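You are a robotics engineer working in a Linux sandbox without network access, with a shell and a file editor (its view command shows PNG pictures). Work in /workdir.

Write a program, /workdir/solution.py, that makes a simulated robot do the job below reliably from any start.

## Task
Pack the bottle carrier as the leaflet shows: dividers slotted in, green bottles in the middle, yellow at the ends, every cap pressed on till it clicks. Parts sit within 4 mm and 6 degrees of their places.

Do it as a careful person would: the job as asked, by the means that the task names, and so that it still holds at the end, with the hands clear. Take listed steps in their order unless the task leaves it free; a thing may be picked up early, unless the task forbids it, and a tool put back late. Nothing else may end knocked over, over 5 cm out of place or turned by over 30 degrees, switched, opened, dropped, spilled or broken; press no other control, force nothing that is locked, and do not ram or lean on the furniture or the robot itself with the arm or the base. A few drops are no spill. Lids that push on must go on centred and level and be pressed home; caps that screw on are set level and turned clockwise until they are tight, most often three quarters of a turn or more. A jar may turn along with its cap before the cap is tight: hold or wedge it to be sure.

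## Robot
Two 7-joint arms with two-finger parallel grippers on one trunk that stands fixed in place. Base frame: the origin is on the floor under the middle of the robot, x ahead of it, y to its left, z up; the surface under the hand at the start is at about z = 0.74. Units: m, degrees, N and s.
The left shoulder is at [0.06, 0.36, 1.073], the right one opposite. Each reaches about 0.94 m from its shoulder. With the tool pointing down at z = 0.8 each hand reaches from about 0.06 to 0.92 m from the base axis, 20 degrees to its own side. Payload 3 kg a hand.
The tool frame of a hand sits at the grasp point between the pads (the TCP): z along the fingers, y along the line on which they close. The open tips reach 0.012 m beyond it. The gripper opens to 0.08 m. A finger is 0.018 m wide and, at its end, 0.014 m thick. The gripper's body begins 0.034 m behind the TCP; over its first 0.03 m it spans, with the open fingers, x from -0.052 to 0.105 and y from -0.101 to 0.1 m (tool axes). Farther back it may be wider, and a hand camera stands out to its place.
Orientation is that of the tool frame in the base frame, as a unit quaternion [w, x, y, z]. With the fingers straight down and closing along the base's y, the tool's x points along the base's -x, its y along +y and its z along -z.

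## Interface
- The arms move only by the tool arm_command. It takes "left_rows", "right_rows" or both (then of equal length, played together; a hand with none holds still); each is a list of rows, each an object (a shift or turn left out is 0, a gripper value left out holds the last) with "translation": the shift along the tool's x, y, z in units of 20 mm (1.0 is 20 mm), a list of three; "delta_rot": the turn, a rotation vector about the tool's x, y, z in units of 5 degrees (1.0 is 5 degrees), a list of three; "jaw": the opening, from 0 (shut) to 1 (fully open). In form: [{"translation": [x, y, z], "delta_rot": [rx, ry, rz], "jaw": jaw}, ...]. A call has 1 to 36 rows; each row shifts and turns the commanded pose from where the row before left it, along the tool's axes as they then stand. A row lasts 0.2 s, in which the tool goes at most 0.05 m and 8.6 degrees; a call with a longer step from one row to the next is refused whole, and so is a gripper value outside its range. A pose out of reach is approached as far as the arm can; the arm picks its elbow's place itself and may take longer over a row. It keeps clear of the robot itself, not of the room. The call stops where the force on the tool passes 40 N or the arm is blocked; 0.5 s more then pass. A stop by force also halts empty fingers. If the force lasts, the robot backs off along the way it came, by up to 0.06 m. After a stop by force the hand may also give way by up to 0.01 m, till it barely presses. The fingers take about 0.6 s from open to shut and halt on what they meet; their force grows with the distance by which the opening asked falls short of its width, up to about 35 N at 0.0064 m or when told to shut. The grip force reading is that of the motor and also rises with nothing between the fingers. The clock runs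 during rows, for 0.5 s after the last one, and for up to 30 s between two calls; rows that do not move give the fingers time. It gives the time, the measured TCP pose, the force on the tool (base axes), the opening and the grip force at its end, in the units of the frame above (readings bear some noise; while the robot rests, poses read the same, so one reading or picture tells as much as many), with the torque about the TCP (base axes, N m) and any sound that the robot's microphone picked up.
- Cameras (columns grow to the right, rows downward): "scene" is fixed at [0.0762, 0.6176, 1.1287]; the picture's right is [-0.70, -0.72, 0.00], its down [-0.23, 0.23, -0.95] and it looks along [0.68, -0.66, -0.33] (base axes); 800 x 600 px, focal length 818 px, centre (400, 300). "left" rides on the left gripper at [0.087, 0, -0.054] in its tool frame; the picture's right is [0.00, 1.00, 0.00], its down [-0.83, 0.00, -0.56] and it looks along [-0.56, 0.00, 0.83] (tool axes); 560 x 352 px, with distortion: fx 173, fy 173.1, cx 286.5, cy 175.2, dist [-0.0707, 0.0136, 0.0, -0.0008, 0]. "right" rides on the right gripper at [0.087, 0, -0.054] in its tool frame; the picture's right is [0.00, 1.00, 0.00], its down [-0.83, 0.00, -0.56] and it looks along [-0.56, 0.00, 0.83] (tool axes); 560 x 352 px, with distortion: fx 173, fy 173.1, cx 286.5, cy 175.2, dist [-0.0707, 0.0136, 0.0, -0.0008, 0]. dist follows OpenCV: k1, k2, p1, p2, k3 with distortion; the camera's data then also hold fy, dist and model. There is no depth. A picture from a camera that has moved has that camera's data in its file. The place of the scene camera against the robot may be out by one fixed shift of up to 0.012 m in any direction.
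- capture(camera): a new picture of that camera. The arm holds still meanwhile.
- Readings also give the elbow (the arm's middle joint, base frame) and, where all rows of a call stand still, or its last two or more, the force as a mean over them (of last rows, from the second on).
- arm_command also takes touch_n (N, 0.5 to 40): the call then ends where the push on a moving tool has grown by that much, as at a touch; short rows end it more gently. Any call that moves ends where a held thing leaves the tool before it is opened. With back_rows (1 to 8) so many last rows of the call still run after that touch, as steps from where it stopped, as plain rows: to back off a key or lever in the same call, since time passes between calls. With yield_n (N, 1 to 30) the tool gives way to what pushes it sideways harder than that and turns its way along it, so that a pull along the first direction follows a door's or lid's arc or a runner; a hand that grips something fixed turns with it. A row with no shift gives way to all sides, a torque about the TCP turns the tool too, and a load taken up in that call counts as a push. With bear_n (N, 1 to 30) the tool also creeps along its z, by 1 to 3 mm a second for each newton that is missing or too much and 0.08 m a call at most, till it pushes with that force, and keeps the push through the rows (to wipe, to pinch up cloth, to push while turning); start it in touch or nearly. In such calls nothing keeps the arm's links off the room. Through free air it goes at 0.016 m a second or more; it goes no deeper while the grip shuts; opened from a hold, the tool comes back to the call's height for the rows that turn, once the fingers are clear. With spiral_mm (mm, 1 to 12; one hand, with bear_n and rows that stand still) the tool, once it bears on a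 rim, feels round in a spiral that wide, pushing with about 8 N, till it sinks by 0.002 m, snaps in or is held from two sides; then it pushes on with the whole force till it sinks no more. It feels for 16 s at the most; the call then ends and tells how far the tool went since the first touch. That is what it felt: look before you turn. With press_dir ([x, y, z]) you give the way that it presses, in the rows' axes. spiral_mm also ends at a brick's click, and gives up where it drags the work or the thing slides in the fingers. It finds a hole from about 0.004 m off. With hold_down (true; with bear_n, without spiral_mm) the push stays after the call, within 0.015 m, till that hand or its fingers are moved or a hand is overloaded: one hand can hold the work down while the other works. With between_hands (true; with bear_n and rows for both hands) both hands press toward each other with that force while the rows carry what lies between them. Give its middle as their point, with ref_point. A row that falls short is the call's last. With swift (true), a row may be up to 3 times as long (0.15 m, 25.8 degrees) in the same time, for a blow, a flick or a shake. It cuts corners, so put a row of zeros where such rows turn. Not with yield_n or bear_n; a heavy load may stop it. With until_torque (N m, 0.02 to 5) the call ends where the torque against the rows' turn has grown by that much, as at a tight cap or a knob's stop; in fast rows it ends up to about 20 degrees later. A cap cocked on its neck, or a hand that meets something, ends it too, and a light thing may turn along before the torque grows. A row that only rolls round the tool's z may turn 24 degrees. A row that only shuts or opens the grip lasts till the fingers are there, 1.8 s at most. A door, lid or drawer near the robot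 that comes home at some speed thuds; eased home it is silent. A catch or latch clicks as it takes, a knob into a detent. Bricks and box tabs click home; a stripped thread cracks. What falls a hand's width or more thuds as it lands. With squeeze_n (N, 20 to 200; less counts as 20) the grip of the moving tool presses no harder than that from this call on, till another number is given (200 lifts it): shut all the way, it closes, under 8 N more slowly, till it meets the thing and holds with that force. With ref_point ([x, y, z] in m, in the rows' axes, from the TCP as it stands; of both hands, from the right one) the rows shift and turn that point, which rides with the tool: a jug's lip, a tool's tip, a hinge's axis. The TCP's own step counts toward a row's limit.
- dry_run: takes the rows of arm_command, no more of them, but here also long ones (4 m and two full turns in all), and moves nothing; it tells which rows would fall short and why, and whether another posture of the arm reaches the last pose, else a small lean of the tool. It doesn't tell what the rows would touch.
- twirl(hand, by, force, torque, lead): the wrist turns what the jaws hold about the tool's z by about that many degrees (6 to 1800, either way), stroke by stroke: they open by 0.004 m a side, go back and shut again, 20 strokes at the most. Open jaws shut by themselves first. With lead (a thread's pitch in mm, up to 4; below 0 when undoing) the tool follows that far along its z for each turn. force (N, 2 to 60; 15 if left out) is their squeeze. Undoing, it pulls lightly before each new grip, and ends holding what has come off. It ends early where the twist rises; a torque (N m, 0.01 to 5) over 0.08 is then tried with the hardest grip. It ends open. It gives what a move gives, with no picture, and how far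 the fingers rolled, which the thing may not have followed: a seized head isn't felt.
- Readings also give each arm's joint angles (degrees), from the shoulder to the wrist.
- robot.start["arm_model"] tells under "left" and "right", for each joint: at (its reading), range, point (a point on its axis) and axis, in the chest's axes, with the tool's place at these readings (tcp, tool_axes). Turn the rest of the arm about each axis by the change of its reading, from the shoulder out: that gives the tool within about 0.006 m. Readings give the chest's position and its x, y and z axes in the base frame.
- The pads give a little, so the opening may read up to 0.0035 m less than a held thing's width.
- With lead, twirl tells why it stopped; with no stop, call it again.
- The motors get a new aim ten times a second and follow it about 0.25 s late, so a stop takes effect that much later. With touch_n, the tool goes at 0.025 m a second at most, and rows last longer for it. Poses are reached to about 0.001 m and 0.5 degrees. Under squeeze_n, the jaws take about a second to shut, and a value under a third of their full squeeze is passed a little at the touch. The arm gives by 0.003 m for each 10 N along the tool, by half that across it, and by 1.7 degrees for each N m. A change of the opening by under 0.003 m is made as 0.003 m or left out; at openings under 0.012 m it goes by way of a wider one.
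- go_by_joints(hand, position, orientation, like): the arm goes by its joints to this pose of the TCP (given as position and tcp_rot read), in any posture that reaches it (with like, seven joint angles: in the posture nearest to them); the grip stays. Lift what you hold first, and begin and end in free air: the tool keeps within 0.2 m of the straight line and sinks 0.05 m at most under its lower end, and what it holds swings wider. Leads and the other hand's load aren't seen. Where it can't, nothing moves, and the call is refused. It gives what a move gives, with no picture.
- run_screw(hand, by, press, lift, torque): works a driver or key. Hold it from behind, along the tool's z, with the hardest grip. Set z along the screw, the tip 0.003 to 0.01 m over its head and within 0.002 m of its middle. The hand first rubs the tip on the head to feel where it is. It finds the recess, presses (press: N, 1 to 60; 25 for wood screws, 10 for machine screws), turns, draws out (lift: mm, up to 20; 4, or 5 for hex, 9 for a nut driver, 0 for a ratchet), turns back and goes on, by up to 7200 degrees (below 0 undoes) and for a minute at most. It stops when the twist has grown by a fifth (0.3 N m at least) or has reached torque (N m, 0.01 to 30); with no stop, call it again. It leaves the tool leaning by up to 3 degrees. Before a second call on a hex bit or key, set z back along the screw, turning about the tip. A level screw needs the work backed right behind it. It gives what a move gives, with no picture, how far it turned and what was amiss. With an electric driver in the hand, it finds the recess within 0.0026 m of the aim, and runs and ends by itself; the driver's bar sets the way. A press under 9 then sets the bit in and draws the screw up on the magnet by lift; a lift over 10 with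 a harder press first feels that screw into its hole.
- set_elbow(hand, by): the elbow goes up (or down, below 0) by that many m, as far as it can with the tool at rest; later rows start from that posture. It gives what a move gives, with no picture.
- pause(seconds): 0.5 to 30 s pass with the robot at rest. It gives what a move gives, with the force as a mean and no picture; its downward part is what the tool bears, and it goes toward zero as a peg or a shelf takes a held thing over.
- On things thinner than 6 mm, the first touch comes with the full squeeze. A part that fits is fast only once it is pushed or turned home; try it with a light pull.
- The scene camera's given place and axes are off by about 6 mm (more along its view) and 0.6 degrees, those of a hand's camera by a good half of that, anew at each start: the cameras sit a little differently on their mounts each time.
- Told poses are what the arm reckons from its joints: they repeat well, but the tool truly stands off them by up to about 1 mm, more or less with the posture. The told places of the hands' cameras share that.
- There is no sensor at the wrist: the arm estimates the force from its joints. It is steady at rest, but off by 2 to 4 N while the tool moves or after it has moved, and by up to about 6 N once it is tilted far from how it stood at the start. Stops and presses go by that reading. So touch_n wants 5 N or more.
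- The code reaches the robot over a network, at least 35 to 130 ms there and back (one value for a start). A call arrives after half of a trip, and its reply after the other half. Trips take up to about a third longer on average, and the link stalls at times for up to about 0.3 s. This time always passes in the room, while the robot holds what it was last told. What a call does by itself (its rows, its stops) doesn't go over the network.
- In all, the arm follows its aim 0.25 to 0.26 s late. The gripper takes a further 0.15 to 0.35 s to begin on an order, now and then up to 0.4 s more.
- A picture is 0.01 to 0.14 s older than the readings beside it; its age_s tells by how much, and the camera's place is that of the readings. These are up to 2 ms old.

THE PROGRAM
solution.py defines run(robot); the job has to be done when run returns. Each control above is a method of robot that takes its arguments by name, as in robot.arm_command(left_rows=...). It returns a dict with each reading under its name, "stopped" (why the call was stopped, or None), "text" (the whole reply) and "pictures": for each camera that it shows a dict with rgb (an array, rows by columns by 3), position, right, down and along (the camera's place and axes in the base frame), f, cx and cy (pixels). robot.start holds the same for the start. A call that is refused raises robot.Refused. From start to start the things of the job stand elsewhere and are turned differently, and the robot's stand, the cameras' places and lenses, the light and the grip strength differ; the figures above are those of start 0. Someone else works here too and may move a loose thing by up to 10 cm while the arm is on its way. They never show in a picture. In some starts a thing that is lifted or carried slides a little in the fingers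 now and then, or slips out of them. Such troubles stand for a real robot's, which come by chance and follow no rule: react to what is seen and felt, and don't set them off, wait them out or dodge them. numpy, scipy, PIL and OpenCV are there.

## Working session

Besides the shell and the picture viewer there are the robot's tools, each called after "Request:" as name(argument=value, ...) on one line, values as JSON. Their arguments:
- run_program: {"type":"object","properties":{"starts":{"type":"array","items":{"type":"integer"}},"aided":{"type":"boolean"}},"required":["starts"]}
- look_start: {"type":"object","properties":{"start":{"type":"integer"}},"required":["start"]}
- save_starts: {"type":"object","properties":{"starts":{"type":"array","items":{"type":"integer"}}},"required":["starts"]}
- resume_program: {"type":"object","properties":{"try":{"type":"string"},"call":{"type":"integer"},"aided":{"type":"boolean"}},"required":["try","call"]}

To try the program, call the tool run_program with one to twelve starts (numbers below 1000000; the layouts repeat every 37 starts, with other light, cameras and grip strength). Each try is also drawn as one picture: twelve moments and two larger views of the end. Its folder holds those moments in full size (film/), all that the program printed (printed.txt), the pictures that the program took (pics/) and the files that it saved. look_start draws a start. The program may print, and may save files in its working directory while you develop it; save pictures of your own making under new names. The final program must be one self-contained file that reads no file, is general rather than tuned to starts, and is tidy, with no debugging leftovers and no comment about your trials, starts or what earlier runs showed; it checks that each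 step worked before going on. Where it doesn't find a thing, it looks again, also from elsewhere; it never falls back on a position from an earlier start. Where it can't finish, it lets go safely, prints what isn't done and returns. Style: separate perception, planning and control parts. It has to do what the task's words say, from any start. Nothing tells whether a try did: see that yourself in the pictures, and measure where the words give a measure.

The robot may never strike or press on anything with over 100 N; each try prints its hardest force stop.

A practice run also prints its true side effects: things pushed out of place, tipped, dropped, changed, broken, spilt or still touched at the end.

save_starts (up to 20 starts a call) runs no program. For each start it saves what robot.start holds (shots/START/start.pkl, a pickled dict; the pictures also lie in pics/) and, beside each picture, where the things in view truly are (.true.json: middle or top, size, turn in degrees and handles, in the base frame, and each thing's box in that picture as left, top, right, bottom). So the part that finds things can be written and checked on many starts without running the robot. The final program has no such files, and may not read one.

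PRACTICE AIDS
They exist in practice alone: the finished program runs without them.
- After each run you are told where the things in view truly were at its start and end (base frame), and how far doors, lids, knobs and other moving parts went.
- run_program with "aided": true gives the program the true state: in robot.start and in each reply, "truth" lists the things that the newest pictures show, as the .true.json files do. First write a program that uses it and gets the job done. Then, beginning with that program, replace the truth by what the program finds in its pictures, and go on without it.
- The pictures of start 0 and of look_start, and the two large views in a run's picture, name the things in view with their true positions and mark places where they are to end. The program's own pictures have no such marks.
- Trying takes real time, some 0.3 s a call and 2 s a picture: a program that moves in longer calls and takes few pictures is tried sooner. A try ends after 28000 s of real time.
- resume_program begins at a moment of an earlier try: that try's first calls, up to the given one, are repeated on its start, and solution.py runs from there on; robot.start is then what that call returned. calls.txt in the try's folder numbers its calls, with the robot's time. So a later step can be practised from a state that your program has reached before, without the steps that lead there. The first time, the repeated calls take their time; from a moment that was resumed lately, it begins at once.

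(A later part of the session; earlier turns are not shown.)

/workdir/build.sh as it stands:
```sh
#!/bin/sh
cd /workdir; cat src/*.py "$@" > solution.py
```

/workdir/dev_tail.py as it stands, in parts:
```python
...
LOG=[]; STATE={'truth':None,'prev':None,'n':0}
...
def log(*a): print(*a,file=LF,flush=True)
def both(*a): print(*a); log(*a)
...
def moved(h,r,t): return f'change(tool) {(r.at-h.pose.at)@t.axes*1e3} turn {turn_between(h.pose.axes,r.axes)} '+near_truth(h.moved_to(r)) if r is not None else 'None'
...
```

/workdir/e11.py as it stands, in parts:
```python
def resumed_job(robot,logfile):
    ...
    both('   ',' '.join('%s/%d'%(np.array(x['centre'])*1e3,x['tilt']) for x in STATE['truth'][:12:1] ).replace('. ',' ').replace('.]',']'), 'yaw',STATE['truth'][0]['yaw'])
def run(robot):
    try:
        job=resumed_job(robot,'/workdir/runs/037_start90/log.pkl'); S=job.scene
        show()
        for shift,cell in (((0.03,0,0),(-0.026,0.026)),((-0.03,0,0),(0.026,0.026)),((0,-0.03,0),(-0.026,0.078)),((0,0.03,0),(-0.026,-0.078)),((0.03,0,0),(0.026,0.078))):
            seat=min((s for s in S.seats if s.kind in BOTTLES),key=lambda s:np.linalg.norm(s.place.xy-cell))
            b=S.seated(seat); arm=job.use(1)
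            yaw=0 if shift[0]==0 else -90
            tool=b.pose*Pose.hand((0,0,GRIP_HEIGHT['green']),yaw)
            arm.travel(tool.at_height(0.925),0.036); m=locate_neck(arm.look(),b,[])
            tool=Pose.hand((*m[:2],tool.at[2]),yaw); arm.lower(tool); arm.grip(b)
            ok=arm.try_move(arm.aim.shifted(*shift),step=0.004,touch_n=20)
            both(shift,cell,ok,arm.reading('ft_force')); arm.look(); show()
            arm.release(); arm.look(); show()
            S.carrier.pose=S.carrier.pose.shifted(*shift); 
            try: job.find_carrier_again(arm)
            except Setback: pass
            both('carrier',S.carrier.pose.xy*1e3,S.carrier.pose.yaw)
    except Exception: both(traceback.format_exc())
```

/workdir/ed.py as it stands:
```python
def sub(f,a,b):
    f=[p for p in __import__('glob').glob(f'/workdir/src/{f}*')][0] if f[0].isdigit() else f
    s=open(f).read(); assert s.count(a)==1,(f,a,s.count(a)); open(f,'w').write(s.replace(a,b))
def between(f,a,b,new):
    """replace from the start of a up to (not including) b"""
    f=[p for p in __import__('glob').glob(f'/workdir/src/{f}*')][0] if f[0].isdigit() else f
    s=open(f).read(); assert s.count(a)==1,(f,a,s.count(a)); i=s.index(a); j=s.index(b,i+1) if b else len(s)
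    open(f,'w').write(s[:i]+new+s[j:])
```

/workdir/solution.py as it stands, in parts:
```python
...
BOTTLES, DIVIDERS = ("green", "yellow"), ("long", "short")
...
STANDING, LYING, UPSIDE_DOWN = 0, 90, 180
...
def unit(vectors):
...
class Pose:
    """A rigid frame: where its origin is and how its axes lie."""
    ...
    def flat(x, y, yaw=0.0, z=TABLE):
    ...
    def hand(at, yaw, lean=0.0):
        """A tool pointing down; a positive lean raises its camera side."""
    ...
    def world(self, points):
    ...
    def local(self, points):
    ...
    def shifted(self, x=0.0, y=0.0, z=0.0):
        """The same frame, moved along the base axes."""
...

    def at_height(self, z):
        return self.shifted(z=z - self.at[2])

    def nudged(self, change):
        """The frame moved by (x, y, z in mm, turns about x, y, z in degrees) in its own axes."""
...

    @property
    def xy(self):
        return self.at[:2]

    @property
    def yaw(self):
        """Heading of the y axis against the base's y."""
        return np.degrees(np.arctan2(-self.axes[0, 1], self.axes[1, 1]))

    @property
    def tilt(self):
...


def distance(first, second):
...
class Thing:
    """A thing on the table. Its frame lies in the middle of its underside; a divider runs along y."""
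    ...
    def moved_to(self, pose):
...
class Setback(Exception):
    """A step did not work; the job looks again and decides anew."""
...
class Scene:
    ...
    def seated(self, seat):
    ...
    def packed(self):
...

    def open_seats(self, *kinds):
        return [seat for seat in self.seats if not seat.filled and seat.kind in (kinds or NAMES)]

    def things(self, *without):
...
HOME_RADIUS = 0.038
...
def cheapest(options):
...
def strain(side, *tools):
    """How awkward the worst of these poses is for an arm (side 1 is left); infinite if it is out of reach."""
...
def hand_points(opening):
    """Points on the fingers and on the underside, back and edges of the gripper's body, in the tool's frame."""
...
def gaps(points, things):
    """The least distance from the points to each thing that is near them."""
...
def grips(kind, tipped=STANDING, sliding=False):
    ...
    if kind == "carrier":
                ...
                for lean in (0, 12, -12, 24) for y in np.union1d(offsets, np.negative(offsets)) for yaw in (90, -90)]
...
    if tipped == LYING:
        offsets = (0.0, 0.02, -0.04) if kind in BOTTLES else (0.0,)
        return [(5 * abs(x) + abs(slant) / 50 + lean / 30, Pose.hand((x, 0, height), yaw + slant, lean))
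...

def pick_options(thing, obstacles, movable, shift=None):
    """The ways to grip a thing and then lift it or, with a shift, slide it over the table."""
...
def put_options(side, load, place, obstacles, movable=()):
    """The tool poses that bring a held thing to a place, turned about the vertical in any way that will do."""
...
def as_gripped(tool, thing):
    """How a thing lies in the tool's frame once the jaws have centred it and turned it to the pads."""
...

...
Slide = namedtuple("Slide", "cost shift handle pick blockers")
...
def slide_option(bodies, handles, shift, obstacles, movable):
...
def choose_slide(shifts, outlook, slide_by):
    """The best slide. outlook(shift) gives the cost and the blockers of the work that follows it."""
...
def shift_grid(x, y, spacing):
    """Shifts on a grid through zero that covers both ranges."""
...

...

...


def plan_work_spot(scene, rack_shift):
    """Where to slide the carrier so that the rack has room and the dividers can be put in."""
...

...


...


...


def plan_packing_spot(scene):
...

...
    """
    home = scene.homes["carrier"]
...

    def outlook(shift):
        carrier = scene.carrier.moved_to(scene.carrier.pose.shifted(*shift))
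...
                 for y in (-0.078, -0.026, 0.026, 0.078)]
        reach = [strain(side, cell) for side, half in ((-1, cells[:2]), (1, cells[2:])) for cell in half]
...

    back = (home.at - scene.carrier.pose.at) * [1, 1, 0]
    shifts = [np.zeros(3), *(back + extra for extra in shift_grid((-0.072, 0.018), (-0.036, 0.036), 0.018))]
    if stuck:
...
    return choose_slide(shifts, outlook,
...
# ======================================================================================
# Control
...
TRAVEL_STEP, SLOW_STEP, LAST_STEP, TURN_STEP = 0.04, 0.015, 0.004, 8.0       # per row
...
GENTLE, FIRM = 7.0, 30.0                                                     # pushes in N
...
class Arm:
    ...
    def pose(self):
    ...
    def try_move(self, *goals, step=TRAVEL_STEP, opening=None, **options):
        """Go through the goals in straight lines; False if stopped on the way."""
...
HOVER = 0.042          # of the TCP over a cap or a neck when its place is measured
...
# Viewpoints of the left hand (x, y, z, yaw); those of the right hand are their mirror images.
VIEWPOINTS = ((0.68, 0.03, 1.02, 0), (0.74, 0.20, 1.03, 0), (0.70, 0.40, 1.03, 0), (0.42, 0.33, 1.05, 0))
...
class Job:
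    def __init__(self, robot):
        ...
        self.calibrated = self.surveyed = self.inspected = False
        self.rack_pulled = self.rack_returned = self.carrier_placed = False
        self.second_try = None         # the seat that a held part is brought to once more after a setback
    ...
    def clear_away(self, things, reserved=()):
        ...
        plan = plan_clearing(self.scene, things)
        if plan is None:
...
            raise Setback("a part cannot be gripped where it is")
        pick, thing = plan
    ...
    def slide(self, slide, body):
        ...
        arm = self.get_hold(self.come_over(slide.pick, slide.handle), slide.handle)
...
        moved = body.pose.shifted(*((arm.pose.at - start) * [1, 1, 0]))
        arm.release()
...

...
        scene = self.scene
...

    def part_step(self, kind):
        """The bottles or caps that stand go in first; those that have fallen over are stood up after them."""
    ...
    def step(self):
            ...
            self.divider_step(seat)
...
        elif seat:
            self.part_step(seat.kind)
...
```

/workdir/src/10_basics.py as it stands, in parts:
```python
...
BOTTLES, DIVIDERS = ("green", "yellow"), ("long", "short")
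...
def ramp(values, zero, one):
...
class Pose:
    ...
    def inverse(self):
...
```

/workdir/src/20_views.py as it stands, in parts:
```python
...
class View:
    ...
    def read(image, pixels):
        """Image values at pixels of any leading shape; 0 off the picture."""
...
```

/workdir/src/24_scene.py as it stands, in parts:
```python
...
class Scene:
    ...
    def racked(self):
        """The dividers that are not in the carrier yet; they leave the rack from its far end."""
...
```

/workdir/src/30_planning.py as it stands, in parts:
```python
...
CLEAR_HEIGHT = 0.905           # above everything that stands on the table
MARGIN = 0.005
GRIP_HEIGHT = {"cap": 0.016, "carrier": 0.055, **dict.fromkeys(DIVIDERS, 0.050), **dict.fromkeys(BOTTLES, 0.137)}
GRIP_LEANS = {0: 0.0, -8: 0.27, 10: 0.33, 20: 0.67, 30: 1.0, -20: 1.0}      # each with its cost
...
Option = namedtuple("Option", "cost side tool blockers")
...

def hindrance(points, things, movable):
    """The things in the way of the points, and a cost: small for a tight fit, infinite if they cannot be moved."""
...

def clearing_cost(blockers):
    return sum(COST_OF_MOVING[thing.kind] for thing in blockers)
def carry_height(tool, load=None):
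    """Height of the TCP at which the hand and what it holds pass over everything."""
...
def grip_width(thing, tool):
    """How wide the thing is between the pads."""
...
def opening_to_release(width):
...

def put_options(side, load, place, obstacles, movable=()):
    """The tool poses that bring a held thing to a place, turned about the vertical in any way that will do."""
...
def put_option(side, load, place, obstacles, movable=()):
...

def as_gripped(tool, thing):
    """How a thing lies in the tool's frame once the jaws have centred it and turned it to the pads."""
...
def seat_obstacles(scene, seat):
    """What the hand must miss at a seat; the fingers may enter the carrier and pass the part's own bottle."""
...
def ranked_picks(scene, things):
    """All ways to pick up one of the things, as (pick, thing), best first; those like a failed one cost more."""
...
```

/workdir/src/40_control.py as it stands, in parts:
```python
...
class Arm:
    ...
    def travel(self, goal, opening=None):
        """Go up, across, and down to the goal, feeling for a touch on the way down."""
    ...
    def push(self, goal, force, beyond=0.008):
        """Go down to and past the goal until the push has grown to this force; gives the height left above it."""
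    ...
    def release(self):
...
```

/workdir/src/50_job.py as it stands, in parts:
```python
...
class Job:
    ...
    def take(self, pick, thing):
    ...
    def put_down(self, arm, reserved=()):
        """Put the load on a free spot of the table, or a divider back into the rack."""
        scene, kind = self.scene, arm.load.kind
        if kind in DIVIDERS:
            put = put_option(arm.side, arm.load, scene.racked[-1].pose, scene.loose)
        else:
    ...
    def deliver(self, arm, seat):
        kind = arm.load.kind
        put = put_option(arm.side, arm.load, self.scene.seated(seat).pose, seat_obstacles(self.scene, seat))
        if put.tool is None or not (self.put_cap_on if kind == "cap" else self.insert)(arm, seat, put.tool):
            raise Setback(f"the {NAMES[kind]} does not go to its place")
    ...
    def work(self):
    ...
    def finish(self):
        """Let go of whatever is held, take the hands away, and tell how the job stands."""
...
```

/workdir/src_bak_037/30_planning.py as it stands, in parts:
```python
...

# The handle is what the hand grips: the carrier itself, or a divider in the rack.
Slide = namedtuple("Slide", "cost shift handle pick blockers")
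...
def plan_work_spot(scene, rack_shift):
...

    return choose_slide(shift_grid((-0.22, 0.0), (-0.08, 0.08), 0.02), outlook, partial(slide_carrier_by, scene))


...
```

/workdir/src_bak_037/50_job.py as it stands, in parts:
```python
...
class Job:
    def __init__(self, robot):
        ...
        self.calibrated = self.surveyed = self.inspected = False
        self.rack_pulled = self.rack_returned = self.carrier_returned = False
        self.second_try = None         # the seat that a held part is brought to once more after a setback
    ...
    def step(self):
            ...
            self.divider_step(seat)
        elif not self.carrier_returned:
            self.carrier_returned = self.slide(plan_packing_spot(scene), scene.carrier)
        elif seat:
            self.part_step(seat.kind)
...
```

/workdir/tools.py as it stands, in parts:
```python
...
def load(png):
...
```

```bash
cd /workdir && diff -r src src_bak_037 | head -40; python3 - <<'EOF'
from ed import *
sub('24','''    def open_seats(self, *kinds):''','''    @property
    def bare_bottles(self):
        """The packed bottles that have no cap yet."""
        caps = [seat.place for seat in self.open_seats("cap")]
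        return [self.seated(seat) for seat in self.seats if seat.filled and seat.kind in BOTTLES
                and any(distance(seat.place, cap) < 0.01 for cap in caps)]

    def open_seats(self, *kinds):''')
sub('30','''    if tipped == LYING:
        offsets = (0.0, 0.02, -0.04)''','''    if sliding:        # a packed bottle, round which there is room on the diagonals
        return [(0.0, Pose.hand((0, 0, height), yaw)) for yaw in range(45, 360, 90)]
    if tipped == LYING:
        offsets = (0.0, 0.02, -0.04)''')
sub('30','''# The handle is what the hand grips: the carrier itself, or a divider in the rack.''','''# The handle is what the hand grips: the carrier itself, a bottle in it, or a divider in the rack.''')
between('30','def slide_carrier_by','def plan_work_spot','''def slide_carrier_by(scene, loose, shift):
    """Once bottles stand in the carrier, it is drawn by the neck of the one that turns it least."""
    def lever(bottle):
        return abs(np.cross(bottle.pose.at - scene.carrier.pose.at, shift)[2])

    handle = min(scene.bare_bottles, key=lever, default=scene.carrier)
    return slide_option([scene.carrier], [handle], shift, [scene.rack, *scene.racked, *loose], loose)


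''')
sub('30','''    return choose_slide(shift_grid((-0.22, 0.0), (-0.08, 0.08), 0.02), outlook, partial(slide_carrier_by, scene))
''','''    shifts = shift_grid((-0.22, 0.0), (-0.08, 0.08), 0.02)
    return choose_slide(shifts, outlook, partial(slide_carrier_by, scene, scene.loose))
''')
between('30','def hemmed_in',None,'''def picks_beside(scene, carrier, thing):
    """The ways to pick a thing up once this carrier is packed."""
    bottles = [Thing(seat.kind, carrier.pose * seat.place) for seat in scene.seats if seat.kind in BOTTLES]
    return pick_options(thing, [carrier, *bottles], ())


def hemmed_in(scene, carrier, thing):
    """Whether a low thing will be hard to pick up once this carrier is packed."""
    gap = carrier.gap(thing.middle)
    return gap < 0.05 or (gap < 0.057 + thing.radius
                          and not any(pick.cost < 1 for pick in picks_beside(scene, carrier, thing)))


def plan_packing_spot(scene):
    """Where to slide the carrier for the bottles and caps: near its home, in reach, and clear of what lies low.

    Things that it would hem in are moved first; those that cannot be gripped now have to be freed by the slide.
    """
    home = scene.homes["carrier"]
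    low = [thing for thing in scene.loose if thing.kind == "cap" or thing.tipped]
    stuck = {thing for thing in low if not any(pick_options(thing, scene.things(thing, scene.rack), scene.loose))}

    def outlook(shift):
        carrier = scene.carrier.moved_to(scene.carrier.pose.shifted(*shift))
        away = distance(carrier.pose, home)
        cells = [Pose.hand(carrier.pose.world([0.026, y, 0]), 0).at_height(1.04)
                 for y in (-0.078, -0.026, 0.026, 0.078)]
        reach = [strain(side, cell) for side, half in ((-1, cells[:2]), (1, cells[2:])) for cell in half]
        hemmed = frozenset(thing for thing in low if hemmed_in(scene, carrier, thing))
        effort = sum(2 * cheapest(picks_beside(scene, carrier, thing)).cost for thing in hemmed & stuck)
        return min(max(reach), 3.0) + effort + (4 + 10 * away) * (away > HOME_RADIUS), hemmed - stuck

    back = (home.at - scene.carrier.pose.at) * [1, 1, 0]
    shifts = [np.zeros(3), *(back + extra for extra in shift_grid((-0.072, 0.018), (-0.036, 0.036), 0.018))]
    if stuck:
        shifts += shift_grid((-0.04, 0.04), (0, 0), 0.008) + shift_grid((0, 0), (-0.04, 0.04), 0.008)
    return choose_slide(shifts, outlook,
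                        partial(slide_carrier_by, scene, [thing for thing in scene.loose if thing not in stuck]))
''')
sub('50','''        if plan is None:
            raise Setback("a part cannot be gripped where it is")''','''        if plan is None:
            self.carrier_placed = False
            raise Setback("a part cannot be gripped where it is")''')
sub('50','self.rack_returned = self.carrier_returned = False','self.rack_returned = self.carrier_placed = False')
sub('50','''        elif not self.carrier_returned:
            self.carrier_returned = self.slide(plan_packing_spot(scene), scene.carrier)
''','''        elif not self.carrier_placed:
            self.carrier_step()
''')
sub('50','''    def part_step(self, kind):''','''    def carrier_step(self):
        """The carrier goes to its spot for the packing; if it has had to make room far from home, it moves again."""
        scene = self.scene
        slide = plan_packing_spot(scene)
        if self.slide(slide, scene.carrier):
            away = distance(scene.carrier.pose, scene.homes["carrier"])
            self.carrier_placed = slide.handle is None or away < HOME_RADIUS + 0.004

    def part_step(self, kind):''')
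sub('50','''        start = arm.pose.at
        arm.try_move(arm.aim.shifted(*slide.shift), step=SLOW_STEP, touch_n=2 * GENTLE)
''','''        slack = BOTTLE_PLAY * unit(slide.shift) * (slide.handle.kind in BOTTLES)
        start = arm.pose.at + slack
        arm.try_move(arm.aim.shifted(*(slide.shift + slack)), step=SLOW_STEP, touch_n=2 * GENTLE)
''')
sub('50','''# Viewpoints of the left hand''','''BOTTLE_PLAY = 0.01     # how far the neck of a packed bottle can be drawn before the carrier follows
# Viewpoints of the left hand''')
EOF
grep -n "carrier_returned" src/*.py; sed -i 's/carrier_returned/carrier_placed/' e11.py
cat > t43.py <<'EOF'
"""plans for a cap stuck beside the packed carrier"""
from solution import *
import time
for cx,cy,rx in ((0.64,0.0,0.80),(0.673,0.018,0.813)):
    for name,f in (('near',lambda g:(-0.0546-g,0.0)),('near++',lambda g:(-0.0546-g,0.09)),('left',lambda g:(0.0,0.1066+g)),('right',lambda g:(-0.02,-0.1066-g)),('far',lambda g:(0.0546+g,0.10))):
        for g in (0.016,0.028,0.036):
            S=Scene(); S.carrier.pose=Pose.flat(cx,cy); S.rack.pose=Pose.flat(rx,cy); S.homes={'carrier':Pose.flat(cx+0.018,cy),'rack':S.rack.pose}
            for s in S.seats: s.filled=s.kind!='cap' or s.place.at[1]>0.05
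            x,y=f(g); c=Thing('cap',Pose.flat(cx+x,cy+y)); S.loose=[c]
            t=time.time(); s=plan_packing_spot(S)
            print(cx,name,g,'%.1f'%s.cost,None if s.shift is None else (s.shift*1e3).round(),len(s.blockers),s.handle and (S.carrier.pose.local(s.handle.pose.at)*1e3).round(),'%.1fs'%(time.time()-t))
EOF
./build.sh; python3 t43.py
```

```text
diff -r src/30_planning.py src_bak_037/30_planning.py
10d9
< GRIP_LEANS = {0: 0.0, -8: 0.27, 10: 0.33, 20: 0.67, 30: 1.0, -20: 1.0}      # each with its cost
193,194c192,193
<     return [(cost, Pose.hand((0, 0, height), yaw, lean))
<             for lean, cost in GRIP_LEANS.items() for yaw in range(0, 360, 15)]
---
>     return [(abs(lean) / 30, Pose.hand((0, 0, height), yaw, lean))
>             for lean in (0, -8, 10, 20, 30) for yaw in range(0, 360, 15)]
diff -r src/40_control.py src_bak_037/40_control.py
162,164c162
<         near = goal.shifted(z=0.006)
<         if self.aim.at[2] < near.at[2] + 0.015 or self.try_move(near, step=LAST_STEP, touch_n=force):
<             self.try_move(goal.shifted(z=-beyond), step=LAST_STEP / 2, touch_n=force)
---
>         self.try_move(goal.shifted(z=-beyond), step=LAST_STEP if force < FIRM else LAST_STEP / 2, touch_n=force)
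0.64 near 0.016 3.1 [32.  0.  0.] 0 [26. 26.  4.] 5.1s
0.64 near 0.028 0.4 [24.  0.  0.] 0 [26. 26.  4.] 4.8s
0.64 near 0.036 0.3 [18.  0.  0.] 0 [26. 26.  4.] 4.1s
0.64 near++ 0.016 3.0 [32.  0.  0.] 0 [26. 26.  4.] 4.5s
0.64 near++ 0.028 0.4 [24.  0.  0.] 0 [26. 26.  4.] 4.7s
0.64 near++ 0.036 0.3 [18.  0.  0.] 0 [26. 26.  4.] 4.2s
0.64 left 0.016 0.3 [ 18. -36.   0.] 0 [-26.  26.   4.] 4.4s
0.64 left 0.028 0.3 [  0. -24.   0.] 0 [26. 26.  4.] 4.0s
0.64 left 0.036 0.3 [  0. -18.   0.] 0 [ 26. -78.   4.] 3.4s
0.64 right 0.016 0.3 [18. 36.  0.] 0 [26. 26.  4.] 4.7s
0.64 right 0.028 0.3 [ 0. 24.  0.] 0 [26. 26.  4.] 4.2s
0.64 right 0.036 0.3 [ 0. 18.  0.] 0 [-26. -78.   4.] 3.5s
0.64 far 0.016 4.8 [-36.   0.   0.] 0 [26. 26.  4.] 3.6s
0.64 far 0.028 3.1 [  0. -32.   0.] 0 [26. 26.  4.] 3.2s
0.64 far 0.036 0.3 [-16.   0.   0.] 0 [26. 26.  4.] 2.7s
0.673 near 0.016 inf None 0 None 5.2s
0.673 near 0.028 inf None 0 None 4.8s
0.673 near 0.036 3.2 [8. 0. 0.] 0 [26. 26.  4.] 4.4s
0.673 near++ 0.016 inf None 0 None 4.8s
0.673 near++ 0.028 inf None 0 None 4.5s
0.673 near++ 0.036 3.1 [8. 0. 0.] 0 [26. 26.  4.] 4.1s
0.673 left 0.016 2.6 [  0. -32.   0.] 0 [26. 26.  4.] 4.1s
0.673 left 0.028 0.3 [  0. -24.   0.] 0 [26. 26.  4.] 3.6s
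0.673 left 0.036 0.3 [  0. -18.   0.] 0 [ 26. -78.   4.] 3.1s
0.673 right 0.016 2.7 [ 0. 32.  0.] 0 [26. 26.  4.] 4.5s
0.673 right 0.028 0.3 [ 0. 24.  0.] 0 [26. 26.  4.] 4.1s
0.673 right 0.036 0.3 [ 0. 16.  0.] 0 [26. 26.  4.] 3.5s
0.673 far 0.016 4.8 [-36.   0.   0.] 0 [26. 26.  4.] 3.2s
0.673 far 0.028 3.5 [  0. -32.   0.] 0 [26. 26.  4.] 2.8s
0.673 far 0.036 0.3 [-16.   0.   0.] 0 [26. 26.  4.] 2.5s
```

```bash
cd /workdir && python3 - <<'EOF'
s=open('e11.py').read()
s=s[:s.index('def run(robot):')]+'''def run(robot):
    try:
        job=resumed_job(robot,'/workdir/runs/037_start90/log.pkl'); S=job.scene
        for local in ((-0.0546-0.043,0.03),(0.01,0.1066+0.043)):
            place=S.carrier.pose*Pose.flat(*local,0,0)
            cap=min((t for t in S.loose if t.pose.at[1]>0.2 and S.carrier.gap(t.middle)>0.06),key=lambda t:t.pose.at[0])
            pick=next(p for p,t in ranked_picks(S,[cap]) if p.side==1 and p.tool.axes[2,0]<-0.3 and not p.blockers)
            arm=job.take(pick,cap)
            put=put_option(1,arm.load,place,S.things())
            arm.travel(put.tool.shifted(z=0.02)); arm.push(put.tool,GENTLE); S.loose.append(arm.load.moved_to(put.tool*arm.load.pose)); arm.release()
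        try: job.slide(slide_carrier_by(S,[],np.array([-0.016,0.0,0])),S.carrier)
        except Setback as e: both(e)
        job.surveyed=False
        try: job.work()
        finally: job.finish()
    except Exception: both(traceback.format_exc())
    finally:
        both('calls',STATE['n'],'looks',len(LOG)); pickle.dump(LOG,open('log.pkl','wb'))
'''
open('e12.py','w').write(s)
EOF
./build.sh dev_tail.py e12.py
```

```text
(no output)
```

Request:
resume_program(try="037_start90", call=273, aided=true)

```text
start 90: the program ran to its end; ended at 664 s after 47 calls; force stops 0; side effects: bc cap0 is still touched; bc bottle1 is still touched; picture: runs/039_start90/film.png
truly, at the start (base frame, m): long divider middle [0.853, 0.1, 0.773], turned -90.0 degrees; short divider middle [0.751, 0.1, 0.773], turned -90.0 degrees; short divider middle [0.785, 0.1, 0.773], turned -90.0 degrees; short divider middle [0.819, 0.1, 0.773], turned -90.0 degrees; refill bottle middle [0.761, 0.218, 0.809], turned -89.0 degrees; refill bottle middle [0.683, 0.269, 0.809], turned -67.0 degrees; refill bottle middle [0.758, 0.311, 0.809], turned 9.0 degrees; refill bottle middle [0.694, 0.4, 0.809], turned 47.0 degrees; refill bottle middle [0.68, -0.066, 0.809], turned 94.0 degrees; refill bottle middle [0.792, -0.031, 0.809], turned 142.0 degrees; refill bottle middle [0.635, -0.138, 0.809], turned -142.0 degrees; refill bottle middle [0.846, -0.186, 0.809], turned -157.0 degrees; bottle cap middle [0.558, 0.265, 0.751], turned -146.0 degrees; bottle cap middle [0.635, 0.33, 0.751], turned 94.0 degrees; bottle cap middle [0.457, 0.255, 0.751], turned 15.0 degrees; bottle cap middle [0.628, 0.456, 0.751], turned -110.0 degrees
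truly, at the end (base frame, m): long divider middle [0.64, 0.082, 0.772], turned -90.0 degrees; short divider middle [0.64, 0.03, 0.772], turned -180.0 degrees; short divider middle [0.64, 0.135, 0.772], turned -180.0 degrees; short divider middle [0.64, 0.082, 0.772], turned 0.0 degrees; refill bottle middle [0.613, 0.109, 0.813], turned -104.0 degrees; refill bottle middle [0.614, 0.16, 0.814], turned -53.0 degrees; refill bottle middle [0.665, 0.161, 0.813], turned -6.0 degrees; refill bottle middle [0.664, 0.111, 0.813], turned 47.0 degrees; refill bottle middle [0.666, 0.004, 0.813], turned 108.0 degrees; refill bottle middle [0.665, 0.055, 0.813], turned 157.0 degrees; refill bottle middle [0.614, 0.056, 0.813], turned -127.0 degrees; refill bottle middle [0.613, 0.003, 0.813], turned 83.0 degrees; bottle cap middle [0.652, 0.233, 0.848], turned -85.0 degrees; bottle cap middle [0.635, 0.33, 0.751], turned 94.0 degrees; bottle cap middle [0.545, 0.112, 0.751], turned 76.0 degrees; bottle cap middle [0.628, 0.456, 0.751], turned -110.0 degrees
Traceback (most recent call last):
  File "solution.py", line 2162, in run
    arm.travel(put.tool.shifted(z=0.02)); arm.push(put.tool,GENTLE); S.loose.append(arm.load.moved_to(put.tool*arm.load.pose)); arm.release()
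    ~~~~~~~~~~^^^^^^^^^^^^^^^^^^^^^^^^^^
  File "solution.py", line 1564, in travel
    self.lower(goal)
    ~~~~~~~~~~^^^^^^
  File "solution.py", line 1567, in lower
    self.move(goal, step=SLOW_STEP, touch_n=GENTLE + 1)
    ~~~~~~~~~^^^^^^^^^^^^^^^^^^^^^^^^^^^^^^^^^^^^^^^^^^
  File "solution.py", line 1536, in move
    raise Setback(f"the {self.name} arm was stopped: {self.reply['stopped'] or 'out of reach'}")
<run_path>.Setback: the left arm was stopped: stopped in row 7 (left hand): the force on the tool changed by as much as was asked; the commanded pose now lies on the row's line, as far along as the tool got

calls 45 looks 12
```

```bash
cd /workdir && tail -32 runs/039_start90/log.txt | cut -c1-240 | head -24; ls runs/039_start90/film; tail -3 runs/039_start90/calls.txt
```

```text
take [call 18] opt(1.0,1,yaw -60,lean 20) cap[455.  254.5]
  look 8 call 21 left [454.4 254.2 927.5] yaw -60 j -13
    locate cap True sup 1.00 n 18 weak 1.00 v [0.7 0.5] true-est [1.3 0.1 0. ] dyaw -75.0
  look 9 call 23 left [454.8 254.7 804.3] yaw -60 j -12
    locate cap True sup 1.00 n 18 weak 1.00 v [-0.1  0.2] true-est [ 1.4 -0.2  0. ] dyaw -75.0
    grip cap w 0.0288 at [455.5 255.1 755.7] F 28.9
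    call 30 t=624.9 left {'touch_n': 7.0} at [544.  111.  755.9] F [ 0.6 -0.1  0.3] w 0.0286 ["stopped in row 14 (left hand): touch 
    push 7.0 left 0.2 side [ 1.7 -0.5]
take [call 32] opt(1.0,1,yaw -60,lean 20) cap[557.1 264.1]
    unwind left -77.5 -> [-8.9, -35.2, -0.4, 140.5, -0.3, 74.8, -9.0] load False None
  look 10 call 37 left [557.  264.2 926.7] yaw -60 j 17
      moved [14] bottle cap [457. 255. 751.]->[545. 112. 751.] tilt 0 yaw 76.0
    locate cap True sup 1.00 n 18 weak 1.00 v [-0.4  1.1] true-est [ 1.2 -0.2  0. ] dyaw -56.0
  look 11 call 39 left [556.3 264.5 804.3] yaw -60 j 11
    locate cap True sup 1.00 n 18 weak 1.00 v [-0.5  0.4] true-est [ 1.7 -0.6  0. ] dyaw -56.0
    grip cap w 0.0283 at [555.7 265.  756.1] F 28.8
    call 45 t=664.1 left {'touch_n': 8.0} at [650.7 232.8 852.6] F [1.6 1.5 3.5] w 0.0283 ["stopped in row 7 (left hand): touch 
Traceback (most recent call last):
  File "solution.py", line 2162, in run
    arm.travel(put.tool.shifted(z=0.02)); arm.push(put.tool,GENTLE); S.loose.append(arm.load.moved_to(put.tool*arm.load.pose)); arm.release()
    ~~~~~~~~~~^^^^^^^^^^^^^^^^^^^^^^^^^^
  File "solution.py", line 1564, in travel
    self.lower(goal)
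    ~~~~~~~~~~^^^^^^
00_562s.png
01_562s.png
02_595s.png
03_595s.png
04_595s.png
05_626s.png
06_626s.png
07_660s.png
08_660s.png
09_660s.png
10_664s.png
11_664s.png
318 657.5 s arm_command
319 659.9 s arm_command
320 664.1 s arm_command
```

View /workdir/runs/039_start90/film.png

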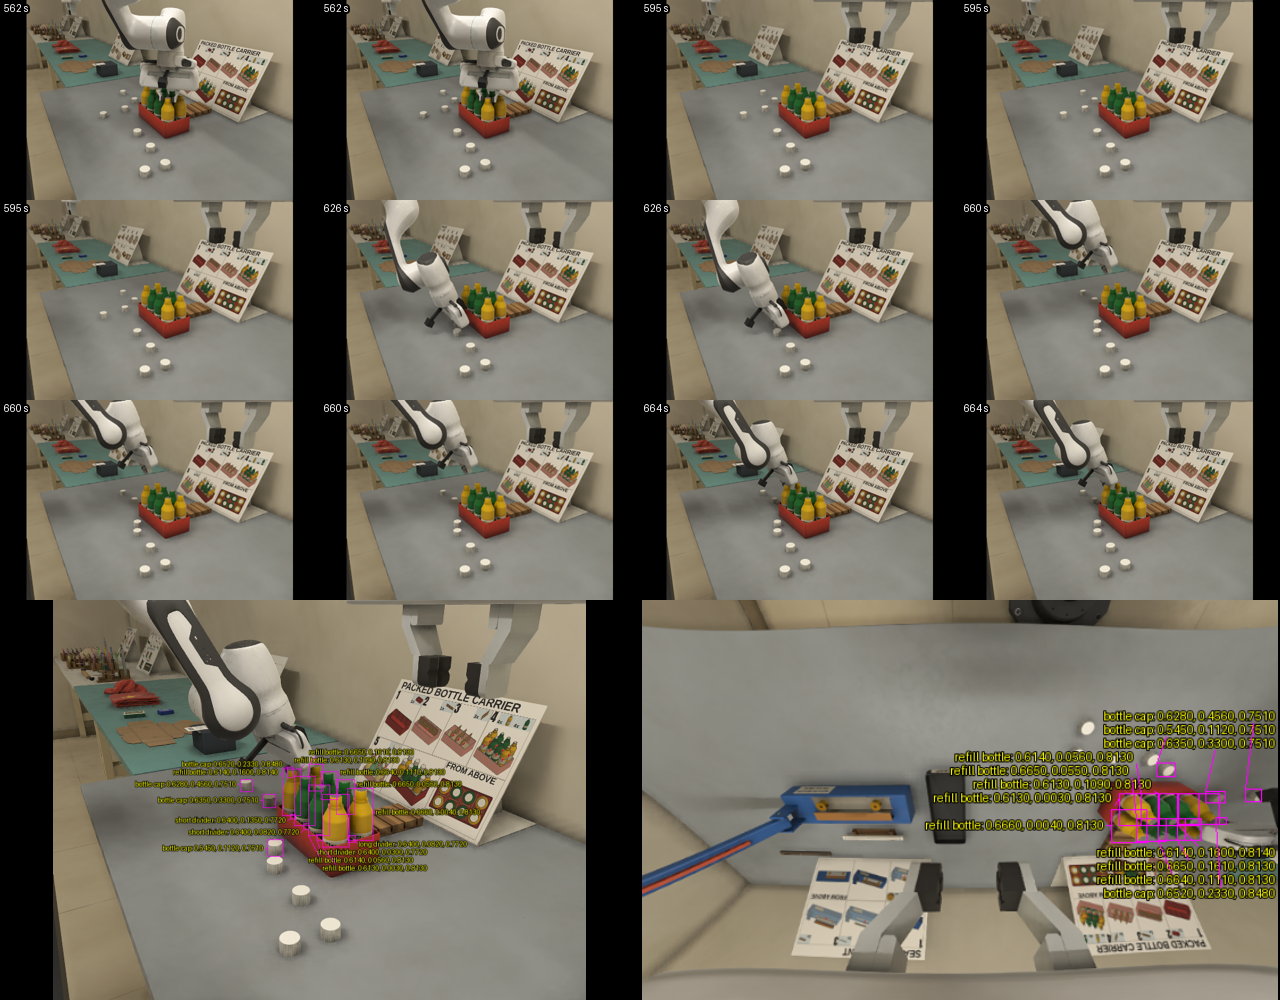

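```bash
cd /workdir && ./build.sh && head -12 runs/039_start90/log.txt | cut -c1-400 | tail -4; cat > t44.py <<'EOF'
from solution import *
S=Scene(); S.carrier.pose=Pose.flat(0.640,0.0825); S.rack.pose=Pose.flat(0.80,0.1)
for s in S.seats: s.filled=s.kind!='cap'
S.loose=[Thing('cap',Pose.flat(*p)) for p in ((0.635,0.33),(0.545,0.112),(0.628,0.456))]
cap=Thing('cap',Pose.flat(0.557,0.264)); load=as_gripped(cap.pose*Pose.hand((0,0,0.016),-60,-20),cap)
place=S.carrier.pose*Pose.flat(0.01,0.1066+0.043,0,0)
for p in put_options(1,load,place,S.things()): print(p.cost,p.tool.yaw,p.tool.at)
p=put_option(1,load,place,S.things())
for z in (0.756,0.8,0.84,0.853,0.87):
    t=p.tool.at_height(z); pts=t.world(hand_points(0.037)); g=gaps(pts,S.things()); k=min(g,key=g.get)
    print(z,k.kind,k.pose.xy,g[k],hand_points(0.037)[k.gap(pts).argmin()], 'bottle1 neck in tool',t.local([0.614,0.160,0.883]))
EOF
python3 t44.py
```

```text
  look 7 call 18 right [ 419.6 -329.4 1049.7] yaw -0 j 0
    carrier_in sup 0.00 n 0 weak 1.00 v [0. 0. 0.] None
    carrier_in sup 0.81 n 100 weak 0.43 v [ 4.  -1.2  2.1] [639.9  81.6] 0.1
    read_scene missing [] carrier [639.9  81.6] rack [804. 101.] -4.0 cap[634.  329.4] cap[557.1 264.1] cap[626.8 454.2] cap[514.8  50.6] cap[ 439.7 -148.9] cap[ 503.5 -153. ] cap[508.5 -56.3] cap[455.  254.5]
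inf 4.545162755995449e-15 [0.65   0.2321 0.756 ]
inf 15.000000000000002 [0.65   0.2321 0.756 ]
inf 29.999999999999996 [0.65   0.2321 0.756 ]
inf 45.0 [0.65   0.2321 0.756 ]
inf 59.99999999999999 [0.65   0.2321 0.756 ]
inf 75.0 [0.65   0.2321 0.756 ]
inf 90.0 [0.65   0.2321 0.756 ]
inf 165.0 [0.65   0.2321 0.756 ]
inf 180.0 [0.65   0.2321 0.756 ]
inf -165.0 [0.65   0.2321 0.756 ]
inf -149.99999999999997 [0.65   0.2321 0.756 ]
inf -135.0 [0.65   0.2321 0.756 ]
inf -120.00000000000001 [0.65   0.2321 0.756 ]
inf -105.0 [0.65   0.2321 0.756 ]
inf -90.00000000000001 [0.65   0.2321 0.756 ]
inf -75.00000000000003 [0.65   0.2321 0.756 ]
inf -59.999999999999986 [0.65   0.2321 0.756 ]
inf -45.000000000000014 [0.65   0.2321 0.756 ]
inf -30.000000000000025 [0.65   0.2321 0.756 ]
inf -14.999999999999993 [0.65   0.2321 0.756 ]
0.756 carrier [0.64   0.0825] -0.022000954476420802 [ 0.025 -0.101 -0.034] bottle1 neck in tool [-0.00960762 -0.0721     -0.13165369]
0.8 yellow [0.614  0.1605] -0.01629656418445995 [ 0.025      -0.07723529 -0.034     ] bottle1 neck in tool [ 0.00544126 -0.0721     -0.09030721]
0.84 yellow [0.614  0.1605] -0.007296564184459951 [ 0.025      -0.07723529 -0.034     ] bottle1 neck in tool [ 0.01912207 -0.0721     -0.05271951]
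0.853 yellow [0.614  0.1605] -0.004396564184459951 [ 0.025      -0.07723529 -0.034     ] bottle1 neck in tool [ 0.02356833 -0.0721     -0.0405035 ]
0.87 yellow [0.614  0.1605] 0.006698815392079677 [ 0.036      -0.07723529 -0.034     ] bottle1 neck in tool [ 0.02938267 -0.0721     -0.02452873]
```

View /workdir/runs/039_start90/film/11_664s.png

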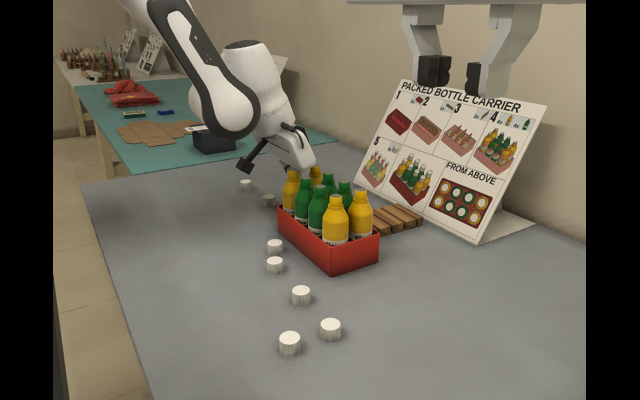

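```bash
cd /workdir && python3 - <<'EOF'
from ed import *
between('30','def hindrance','def clearing_cost','''def hindrance(points, things, movable, margin=MARGIN):
    """The things in the way of the points, and a cost: small for a tight fit, infinite if they cannot be moved."""
    near = gaps(points, things)
    blockers = frozenset(thing for thing, gap in near.items() if gap < margin)
    if not blockers <= set(movable):
        return frozenset(), np.inf
    return blockers, 0.4 * ramp(min((gap for gap in near.values() if gap >= margin), default=1.0), 0.016, margin)


''')
between('30','def put_options','def as_gripped','''def put_options(side, load, place, obstacles, movable=(), margin=MARGIN):
    """The tool poses that bring a held thing to a place, turned about the vertical in any way that will do."""
    hand = hand_points(opening_to_release(grip_width(load, Pose(np.zeros(3)))))
    middle = Pose(load.moved_to(place).middle)
    for yaw in range(0, 360, 180 if load.kind in DIVIDERS else 15):
        tool = middle * Pose.flat(0, 0, yaw, 0) * middle.inverse() * place * load.pose.inverse()
        cost = strain(side, tool, tool.at_height(carry_height(tool, load)))
        if cost < np.inf:
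            blockers, tight = hindrance(tool.world(hand), obstacles, movable, margin)
            if tight < np.inf:
                yield Option(cost + tight + clearing_cost(blockers), side, tool, blockers)


def put_option(side, load, place, obstacles, movable=()):
    """The best of these poses; for a thing that is in the hand already, a tighter fit will do."""
    return cheapest(put_options(side, load, place, obstacles, movable, MARGIN if movable else MARGIN / 3))


''')
EOF
grep -n "put_option(" src/*.py; grep -n "cheapest(" src/*.py
```

```text
src/30_planning.py:229:def put_option(side, load, place, obstacles, movable=()):
src/30_planning.py:275:            put = put_option(pick.side, load, scene.seated(seat).pose, seat_obstacles(scene, seat), scene.loose)
src/30_planning.py:446:        cost, blockers = summed([put_option(side, loads[seat.kind], carrier.pose * seat.place, scene.loose, scene.loose)
src/50_job.py:163:            put = put_option(arm.side, arm.load, scene.racked[-1].pose, scene.loose)
src/50_job.py:304:        put = put_option(arm.side, arm.load, self.scene.seated(seat).pose, seat_obstacles(self.scene, seat))
src/30_planning.py:21:def cheapest(options):
src/30_planning.py:231:    return cheapest(put_options(side, load, place, obstacles, movable, MARGIN if movable else MARGIN / 3))
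src/30_planning.py:309:        best = cheapest([best, *puts])
src/30_planning.py:349:    return cheapest(options)
src/30_planning.py:406:        cost, blockers = summed([cheapest(pick_options(divider.moved_to(divider.pose.shifted(*shift)),
src/30_planning.py:419:        cost, blockers = summed([cheapest(pick_options(divider.moved_to(divider.pose.shifted(*shift)),
src/30_planning.py:483:        effort = sum(2 * cheapest(picks_beside(scene, carrier, thing)).cost for thing in hemmed & stuck)
```

```bash
cd /workdir && python3 - <<'EOF'
from ed import *
between('30','def put_option(','def as_gripped','''def put_option(side, load, place, obstacles, movable=(), margin=MARGIN):
    return cheapest(put_options(side, load, place, obstacles, movable, margin))


''')
sub('30','MARGIN = 0.005\n','MARGIN, LEAST_MARGIN = 0.005, 0.002      # room round the hand: as planned, and what will do once it holds the thing\n')
sub('50','put_option(arm.side, arm.load, scene.racked[-1].pose, scene.loose)','put_option(arm.side, arm.load, scene.racked[-1].pose, scene.loose, margin=LEAST_MARGIN)')
sub('50','''        kind = arm.load.kind
        put = put_option(arm.side, arm.load, self.scene.seated(seat).pose, seat_obstacles(self.scene, seat))
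''','''        scene, kind = self.scene, arm.load.kind
        put = put_option(arm.side, arm.load, scene.seated(seat).pose, seat_obstacles(scene, seat), margin=LEAST_MARGIN)
''')
sub('e12.py',"(0.01,0.1066+0.043)","(-0.01,-0.1066-0.043)")
sub('e12.py',"p.side==1 and","p.side==sd and")
sub('e12.py',"put_option(1,","put_option(sd,")
sub('e12.py',"t.pose.at[1]>0.2 and","sd*t.pose.at[1]>0.1 and")
sub('e12.py',"            place=","            sd=1 if local[1]>0 else -1\n            place=")
EOF
./build.sh dev_tail.py e12.py; awk 'length>120' src/*.py
```

```text
(no output)
```

Request:
resume_program(try="037_start90", call=273, aided=true)

```text
start 90: the program ran to its end; ended at 1114 s after 287 calls; force stops 0; side effects: none; picture: runs/040_start90/film.png
truly, at the start (base frame, m): long divider middle [0.853, 0.1, 0.773], turned -90.0 degrees; short divider middle [0.751, 0.1, 0.773], turned -90.0 degrees; short divider middle [0.785, 0.1, 0.773], turned -90.0 degrees; short divider middle [0.819, 0.1, 0.773], turned -90.0 degrees; refill bottle middle [0.761, 0.218, 0.809], turned -89.0 degrees; refill bottle middle [0.683, 0.269, 0.809], turned -67.0 degrees; refill bottle middle [0.758, 0.311, 0.809], turned 9.0 degrees; refill bottle middle [0.694, 0.4, 0.809], turned 47.0 degrees; refill bottle middle [0.68, -0.066, 0.809], turned 94.0 degrees; refill bottle middle [0.792, -0.031, 0.809], turned 142.0 degrees; refill bottle middle [0.635, -0.138, 0.809], turned -142.0 degrees; refill bottle middle [0.846, -0.186, 0.809], turned -157.0 degrees; bottle cap middle [0.558, 0.265, 0.751], turned -146.0 degrees; bottle cap middle [0.635, 0.33, 0.751], turned 94.0 degrees; bottle cap middle [0.457, 0.255, 0.751], turned 15.0 degrees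; bottle cap middle [0.628, 0.456, 0.751], turned -110.0 degrees
truly, at the end (base frame, m): long divider middle [0.659, 0.101, 0.772], turned -95.0 degrees; short divider middle [0.654, 0.049, 0.772], turned 175.0 degrees; short divider middle [0.664, 0.154, 0.772], turned 175.0 degrees; short divider middle [0.659, 0.102, 0.772], turned -5.0 degrees; refill bottle middle [0.635, 0.13, 0.813], turned -109.0 degrees; refill bottle middle [0.64, 0.182, 0.813], turned -58.0 degrees; refill bottle middle [0.691, 0.177, 0.813], turned -11.0 degrees; refill bottle middle [0.687, 0.127, 0.813], turned 42.0 degrees; refill bottle middle [0.678, 0.021, 0.813], turned 103.0 degrees; refill bottle middle [0.684, 0.071, 0.813], turned 157.0 degrees; refill bottle middle [0.632, 0.079, 0.813], turned -131.0 degrees; refill bottle middle [0.625, 0.025, 0.813], turned 77.0 degrees; bottle cap middle [0.691, 0.177, 0.877], turned -136.0 degrees; bottle cap middle [0.64, 0.182, 0.877], turned 89.0 degrees; bottle cap middle [0.632, 0.079, 0.877], turned 25.0 degrees; bottle cap middle [0.635, 0.13, 0.877], turned -130.0 degrees
!! call 205 look 39 in clear_away: a part cannot be gripped where it is
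Looking again: a part cannot be gripped where it is.
The carrier is packed.
calls 285 looks 58
```

```bash
cd /workdir && grep -v "^  look\|moved \[\|    call\|locate cap\|seen_in_seat" runs/040_start90/log.txt | cut -c1-200 | sed -n 1,140p | grep -v "grip cap\|press_home\|push 30\|^deliver"
```

```text
survey [call 0]
    carrier_in sup 0.00 n 0 weak 1.00 v [0. 0. 0.] None
    carrier_in sup 0.78 n 96 weak 0.45 v [ 3.9 -0.9  2.1] [639.9  82. ] 0.1
    read_scene missing [] carrier [639.9  82. ] rack [804. 101.] -4.0 cap[633.9 329.4] cap[556.9 264. ] cap[626.7 454.4] cap[514.7  50.7] cap[509.2 -56.2] cap[ 440.1 -149. ] cap[ 503.8 -152.9] cap[454
take [call 18] opt(1.0,1,yaw -60,lean 20) cap[454.9 254.6]
    push 7.0 left 0.4 side [ 1.3 -0.8]
take [call 32] opt(1.0,-1,yaw 45,lean 20) cap[ 440.1 -149. ]
    push 7.0 left -0.1 side [1.2 0.8]
slide [call 46] slide(0.2,[-16.   0.   0.],[]) carrier[639.9  82. ]
    locate green True sup 0.81 n 21 weak 0.20 v [-1.4 -1.1] true-est [ 0.4  0.1 -0.5] dyaw 66.9
    grip green w 0.0204 at [664.7  55.4 880.8] F 28.5
    carrier_in sup 0.83 n 20 weak 1.00 v [ 0.1 -0.  -4.9] [626.1  82.3] -4.8
survey [call 56]
    carrier_in sup 0.78 n 102 weak 0.33 v [ 0.4 -3.5  0. ] [626.2  78.9] -4.8
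    read_scene missing [] carrier [626.2  78.9] rack [804. 101.] -4.0 cap[634.  329.5] cap[557.  264.1] cap[630.7 -66.4] cap[626.8 454.3] cap[545.  111.3] cap[514.6  50.9] cap[509.1 -56.3] cap[ 503.7 
take [call 73] opt(0.0,1,yaw -45,lean 0) cap[634.  329.5]
put_cap_on [call 82] left seat:cap[-26.  78.] yaw -50 lean 0
    measure_held cap sup 0.83 n 39 weak 0.20 v [ 1.5  0.  -0.8  0.2] change(tool) [-1.2  0.   0.6] turn [ 0.   0.1 -0. ] true-est [0.1 1.2 0.7] dyaw 49.5
    locate_neck sup 1.00 n 17 weak 1.00 v [-0.5  0.8] true-est [ 0.6  0.4 -0.5] dyaw 32.0
    push 7.0 left 0.8 side [ 0.5 -0.1]
take [call 96] opt(0.0,-1,yaw 75,lean 0) cap[ 503.7 -152.9]
put_cap_on [call 105] right seat:cap[ 26. -78.] yaw 40 lean 0
    measure_held cap sup 0.87 n 41 weak 0.77 v [ 1.3  0.   0.1 -0.2] change(tool) [-1.2  0.  -0.1] turn [-0. -0. -0.] 
    locate_neck sup 0.71 n 12 weak 0.71 v [ 0.4 -0.2] true-est [ 0.1  0.2 -0.5] dyaw 13.0
    push 7.0 left 1.3 side [0.3 0.4]
take [call 119] opt(0.0,1,yaw -60,lean 0) cap[557.  264.1]
put_cap_on [call 128] left seat:cap[26. 78.] yaw -50 lean 0
    measure_held cap sup 0.79 n 37 weak 0.54 v [ 1.4  0.2 -0.8  0.2] change(tool) [-1.1  0.2  0.5] turn [0.  0.1 0. ] true-est [1.1 0.5 0.9] dyaw 3.9
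    locate_neck sup 1.00 n 17 weak 1.00 v [-1.2  0.8] true-est [ 0.5  0.7 -0.5] dyaw 79.0
    push 7.0 left 0.7 side [ 0.7 -0.1]
take [call 139] opt(0.0,1,yaw -30,lean 0) cap[626.8 454.3]
put_cap_on [call 147] left seat:cap[-26.  26.] yaw -50 lean 0
    measure_held cap sup 0.87 n 41 weak 0.73 v [ 1.1  0.  -0.9  0.3] change(tool) [-0.9 -0.   0.7] turn [-0.   0.1 -0. ] true-est [0.7 0.4 0.6] dyaw 10.1
    locate_neck sup 1.00 n 17 weak 1.00 v [-0.7  1.2] true-est [ 1.2 -0.2 -0.5] dyaw -19.0
    push 7.0 left 0.7 side [-0.2 -0.4]
take [call 161] opt(0.2,-1,yaw 30,lean 0) cap[509.1 -56.3]
put_cap_on [call 170] right seat:cap[-26. -78.] yaw 130 lean 0
    measure_held cap sup 0.85 n 40 weak 0.60 v [ 1.1  0.1 -0.2  0.5] change(tool) [-1.2  0.1  0.2] turn [ 0.   0.1 -0. ] 
    locate_neck sup 0.94 n 16 weak 0.94 v [-1.2 -0.3] true-est [ 0.4 -0.1 -0.5] dyaw -12.0
    push 7.0 left 1.3 side [0.6 0.3]
take [call 184] opt(1.2,1,yaw -0,lean 20) cap[514.6  50.9]
put_cap_on [call 193] left seat:cap[26. 26.] yaw -140 lean 20
    measure_held cap sup 0.85 n 40 weak 0.40 v [ 2.8  0.2 -0.7 -1.4] change(tool) [-1.5  0.2  1.2] turn [-0.  -0.3  0. ] 
    locate_neck sup 1.00 n 17 weak 1.00 v [-0.3  2.1] true-est [-0.2  0.3 -0.5] dyaw -48.0
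    push 7.0 left 1.3 side [ 0.2 -0.3]
clear_away [call 205] ['cap[630.7 -66.4]', 'cap[545.  111.3]']
!! call 205 look 39 in clear_away: a part cannot be gripped where it is
survey [call 205]
    carrier_in sup 0.91 n 109 weak 0.40 v [ 0.7  0.3 -0.1] [626.9  79.1] -4.9
    read_scene missing [] carrier [626.9  79.1] rack [804. 101.] -4.0 cap[630.9 -66.7] cap[545.3 111.5]
slide [call 222] slide(2.7,[31.  20.9  0. ],[]) carrier[626.9  79.1]
    locate green True sup 0.96 n 24 weak 0.80 v [-0.8 -0.9] true-est [ 0.1  0.5 -0.5] dyaw -37.1
    grip green w 0.0204 at [597.8  54.5 881.5] F 28.4
    carrier_in sup 1.00 n 17 weak 1.00 v [ 0.5  1.5 -0.2] [657.7 100.7] -5.1
take [call 232] opt(0.5,-1,yaw 90,lean 8) cap[630.9 -66.7]
put_cap_on [call 241] right seat:cap[ 26. -26.] yaw 40 lean 8
    measure_held cap sup 0.83 n 39 weak 0.77 v [-0.9 -0.1 -0.2  0.4] change(tool) [-0.7  0.1  0.2] turn [-0.   0.1 -0. ] 
    locate_neck sup 0.82 n 14 weak 0.82 v [ 2.4 -1.8] true-est [-0.5  0.5 -0.5] dyaw 67.0
    push 7.0 left 1.5 side [0.2 0.3]
take [call 253] opt(1.1,1,yaw -0,lean 20) cap[545.3 111.5]
    unwind left -84.4 -> [-8.5, -35.4, -0.9, 140.8, -0.3, 74.2, -9.3] load False None
put_cap_on [call 265] left seat:cap[-26. -26.] yaw -50 lean 20
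    measure_held cap sup 0.79 n 37 weak 0.60 v [ 3.  -0.1 -0.6 -0.7] change(tool) [-2.1 -0.1  1.3] turn [ 0.  -0.1 -0. ] true-est [ 0.3  1.1 -0.2] dyaw -14.7
    locate_neck sup 1.00 n 17 weak 1.00 v [1.2 2.1] true-est [ 1.1  0.9 -0.5] dyaw -41.0
    push 7.0 left 1.3 side [ 0.3 -0.5]
inspect [call 280]
    carrier_in sup 0.78 n 58 weak 0.62 v [ 0.3  1.  -0.3] [658.  101.7] -5.4
calls 285 looks 58
```

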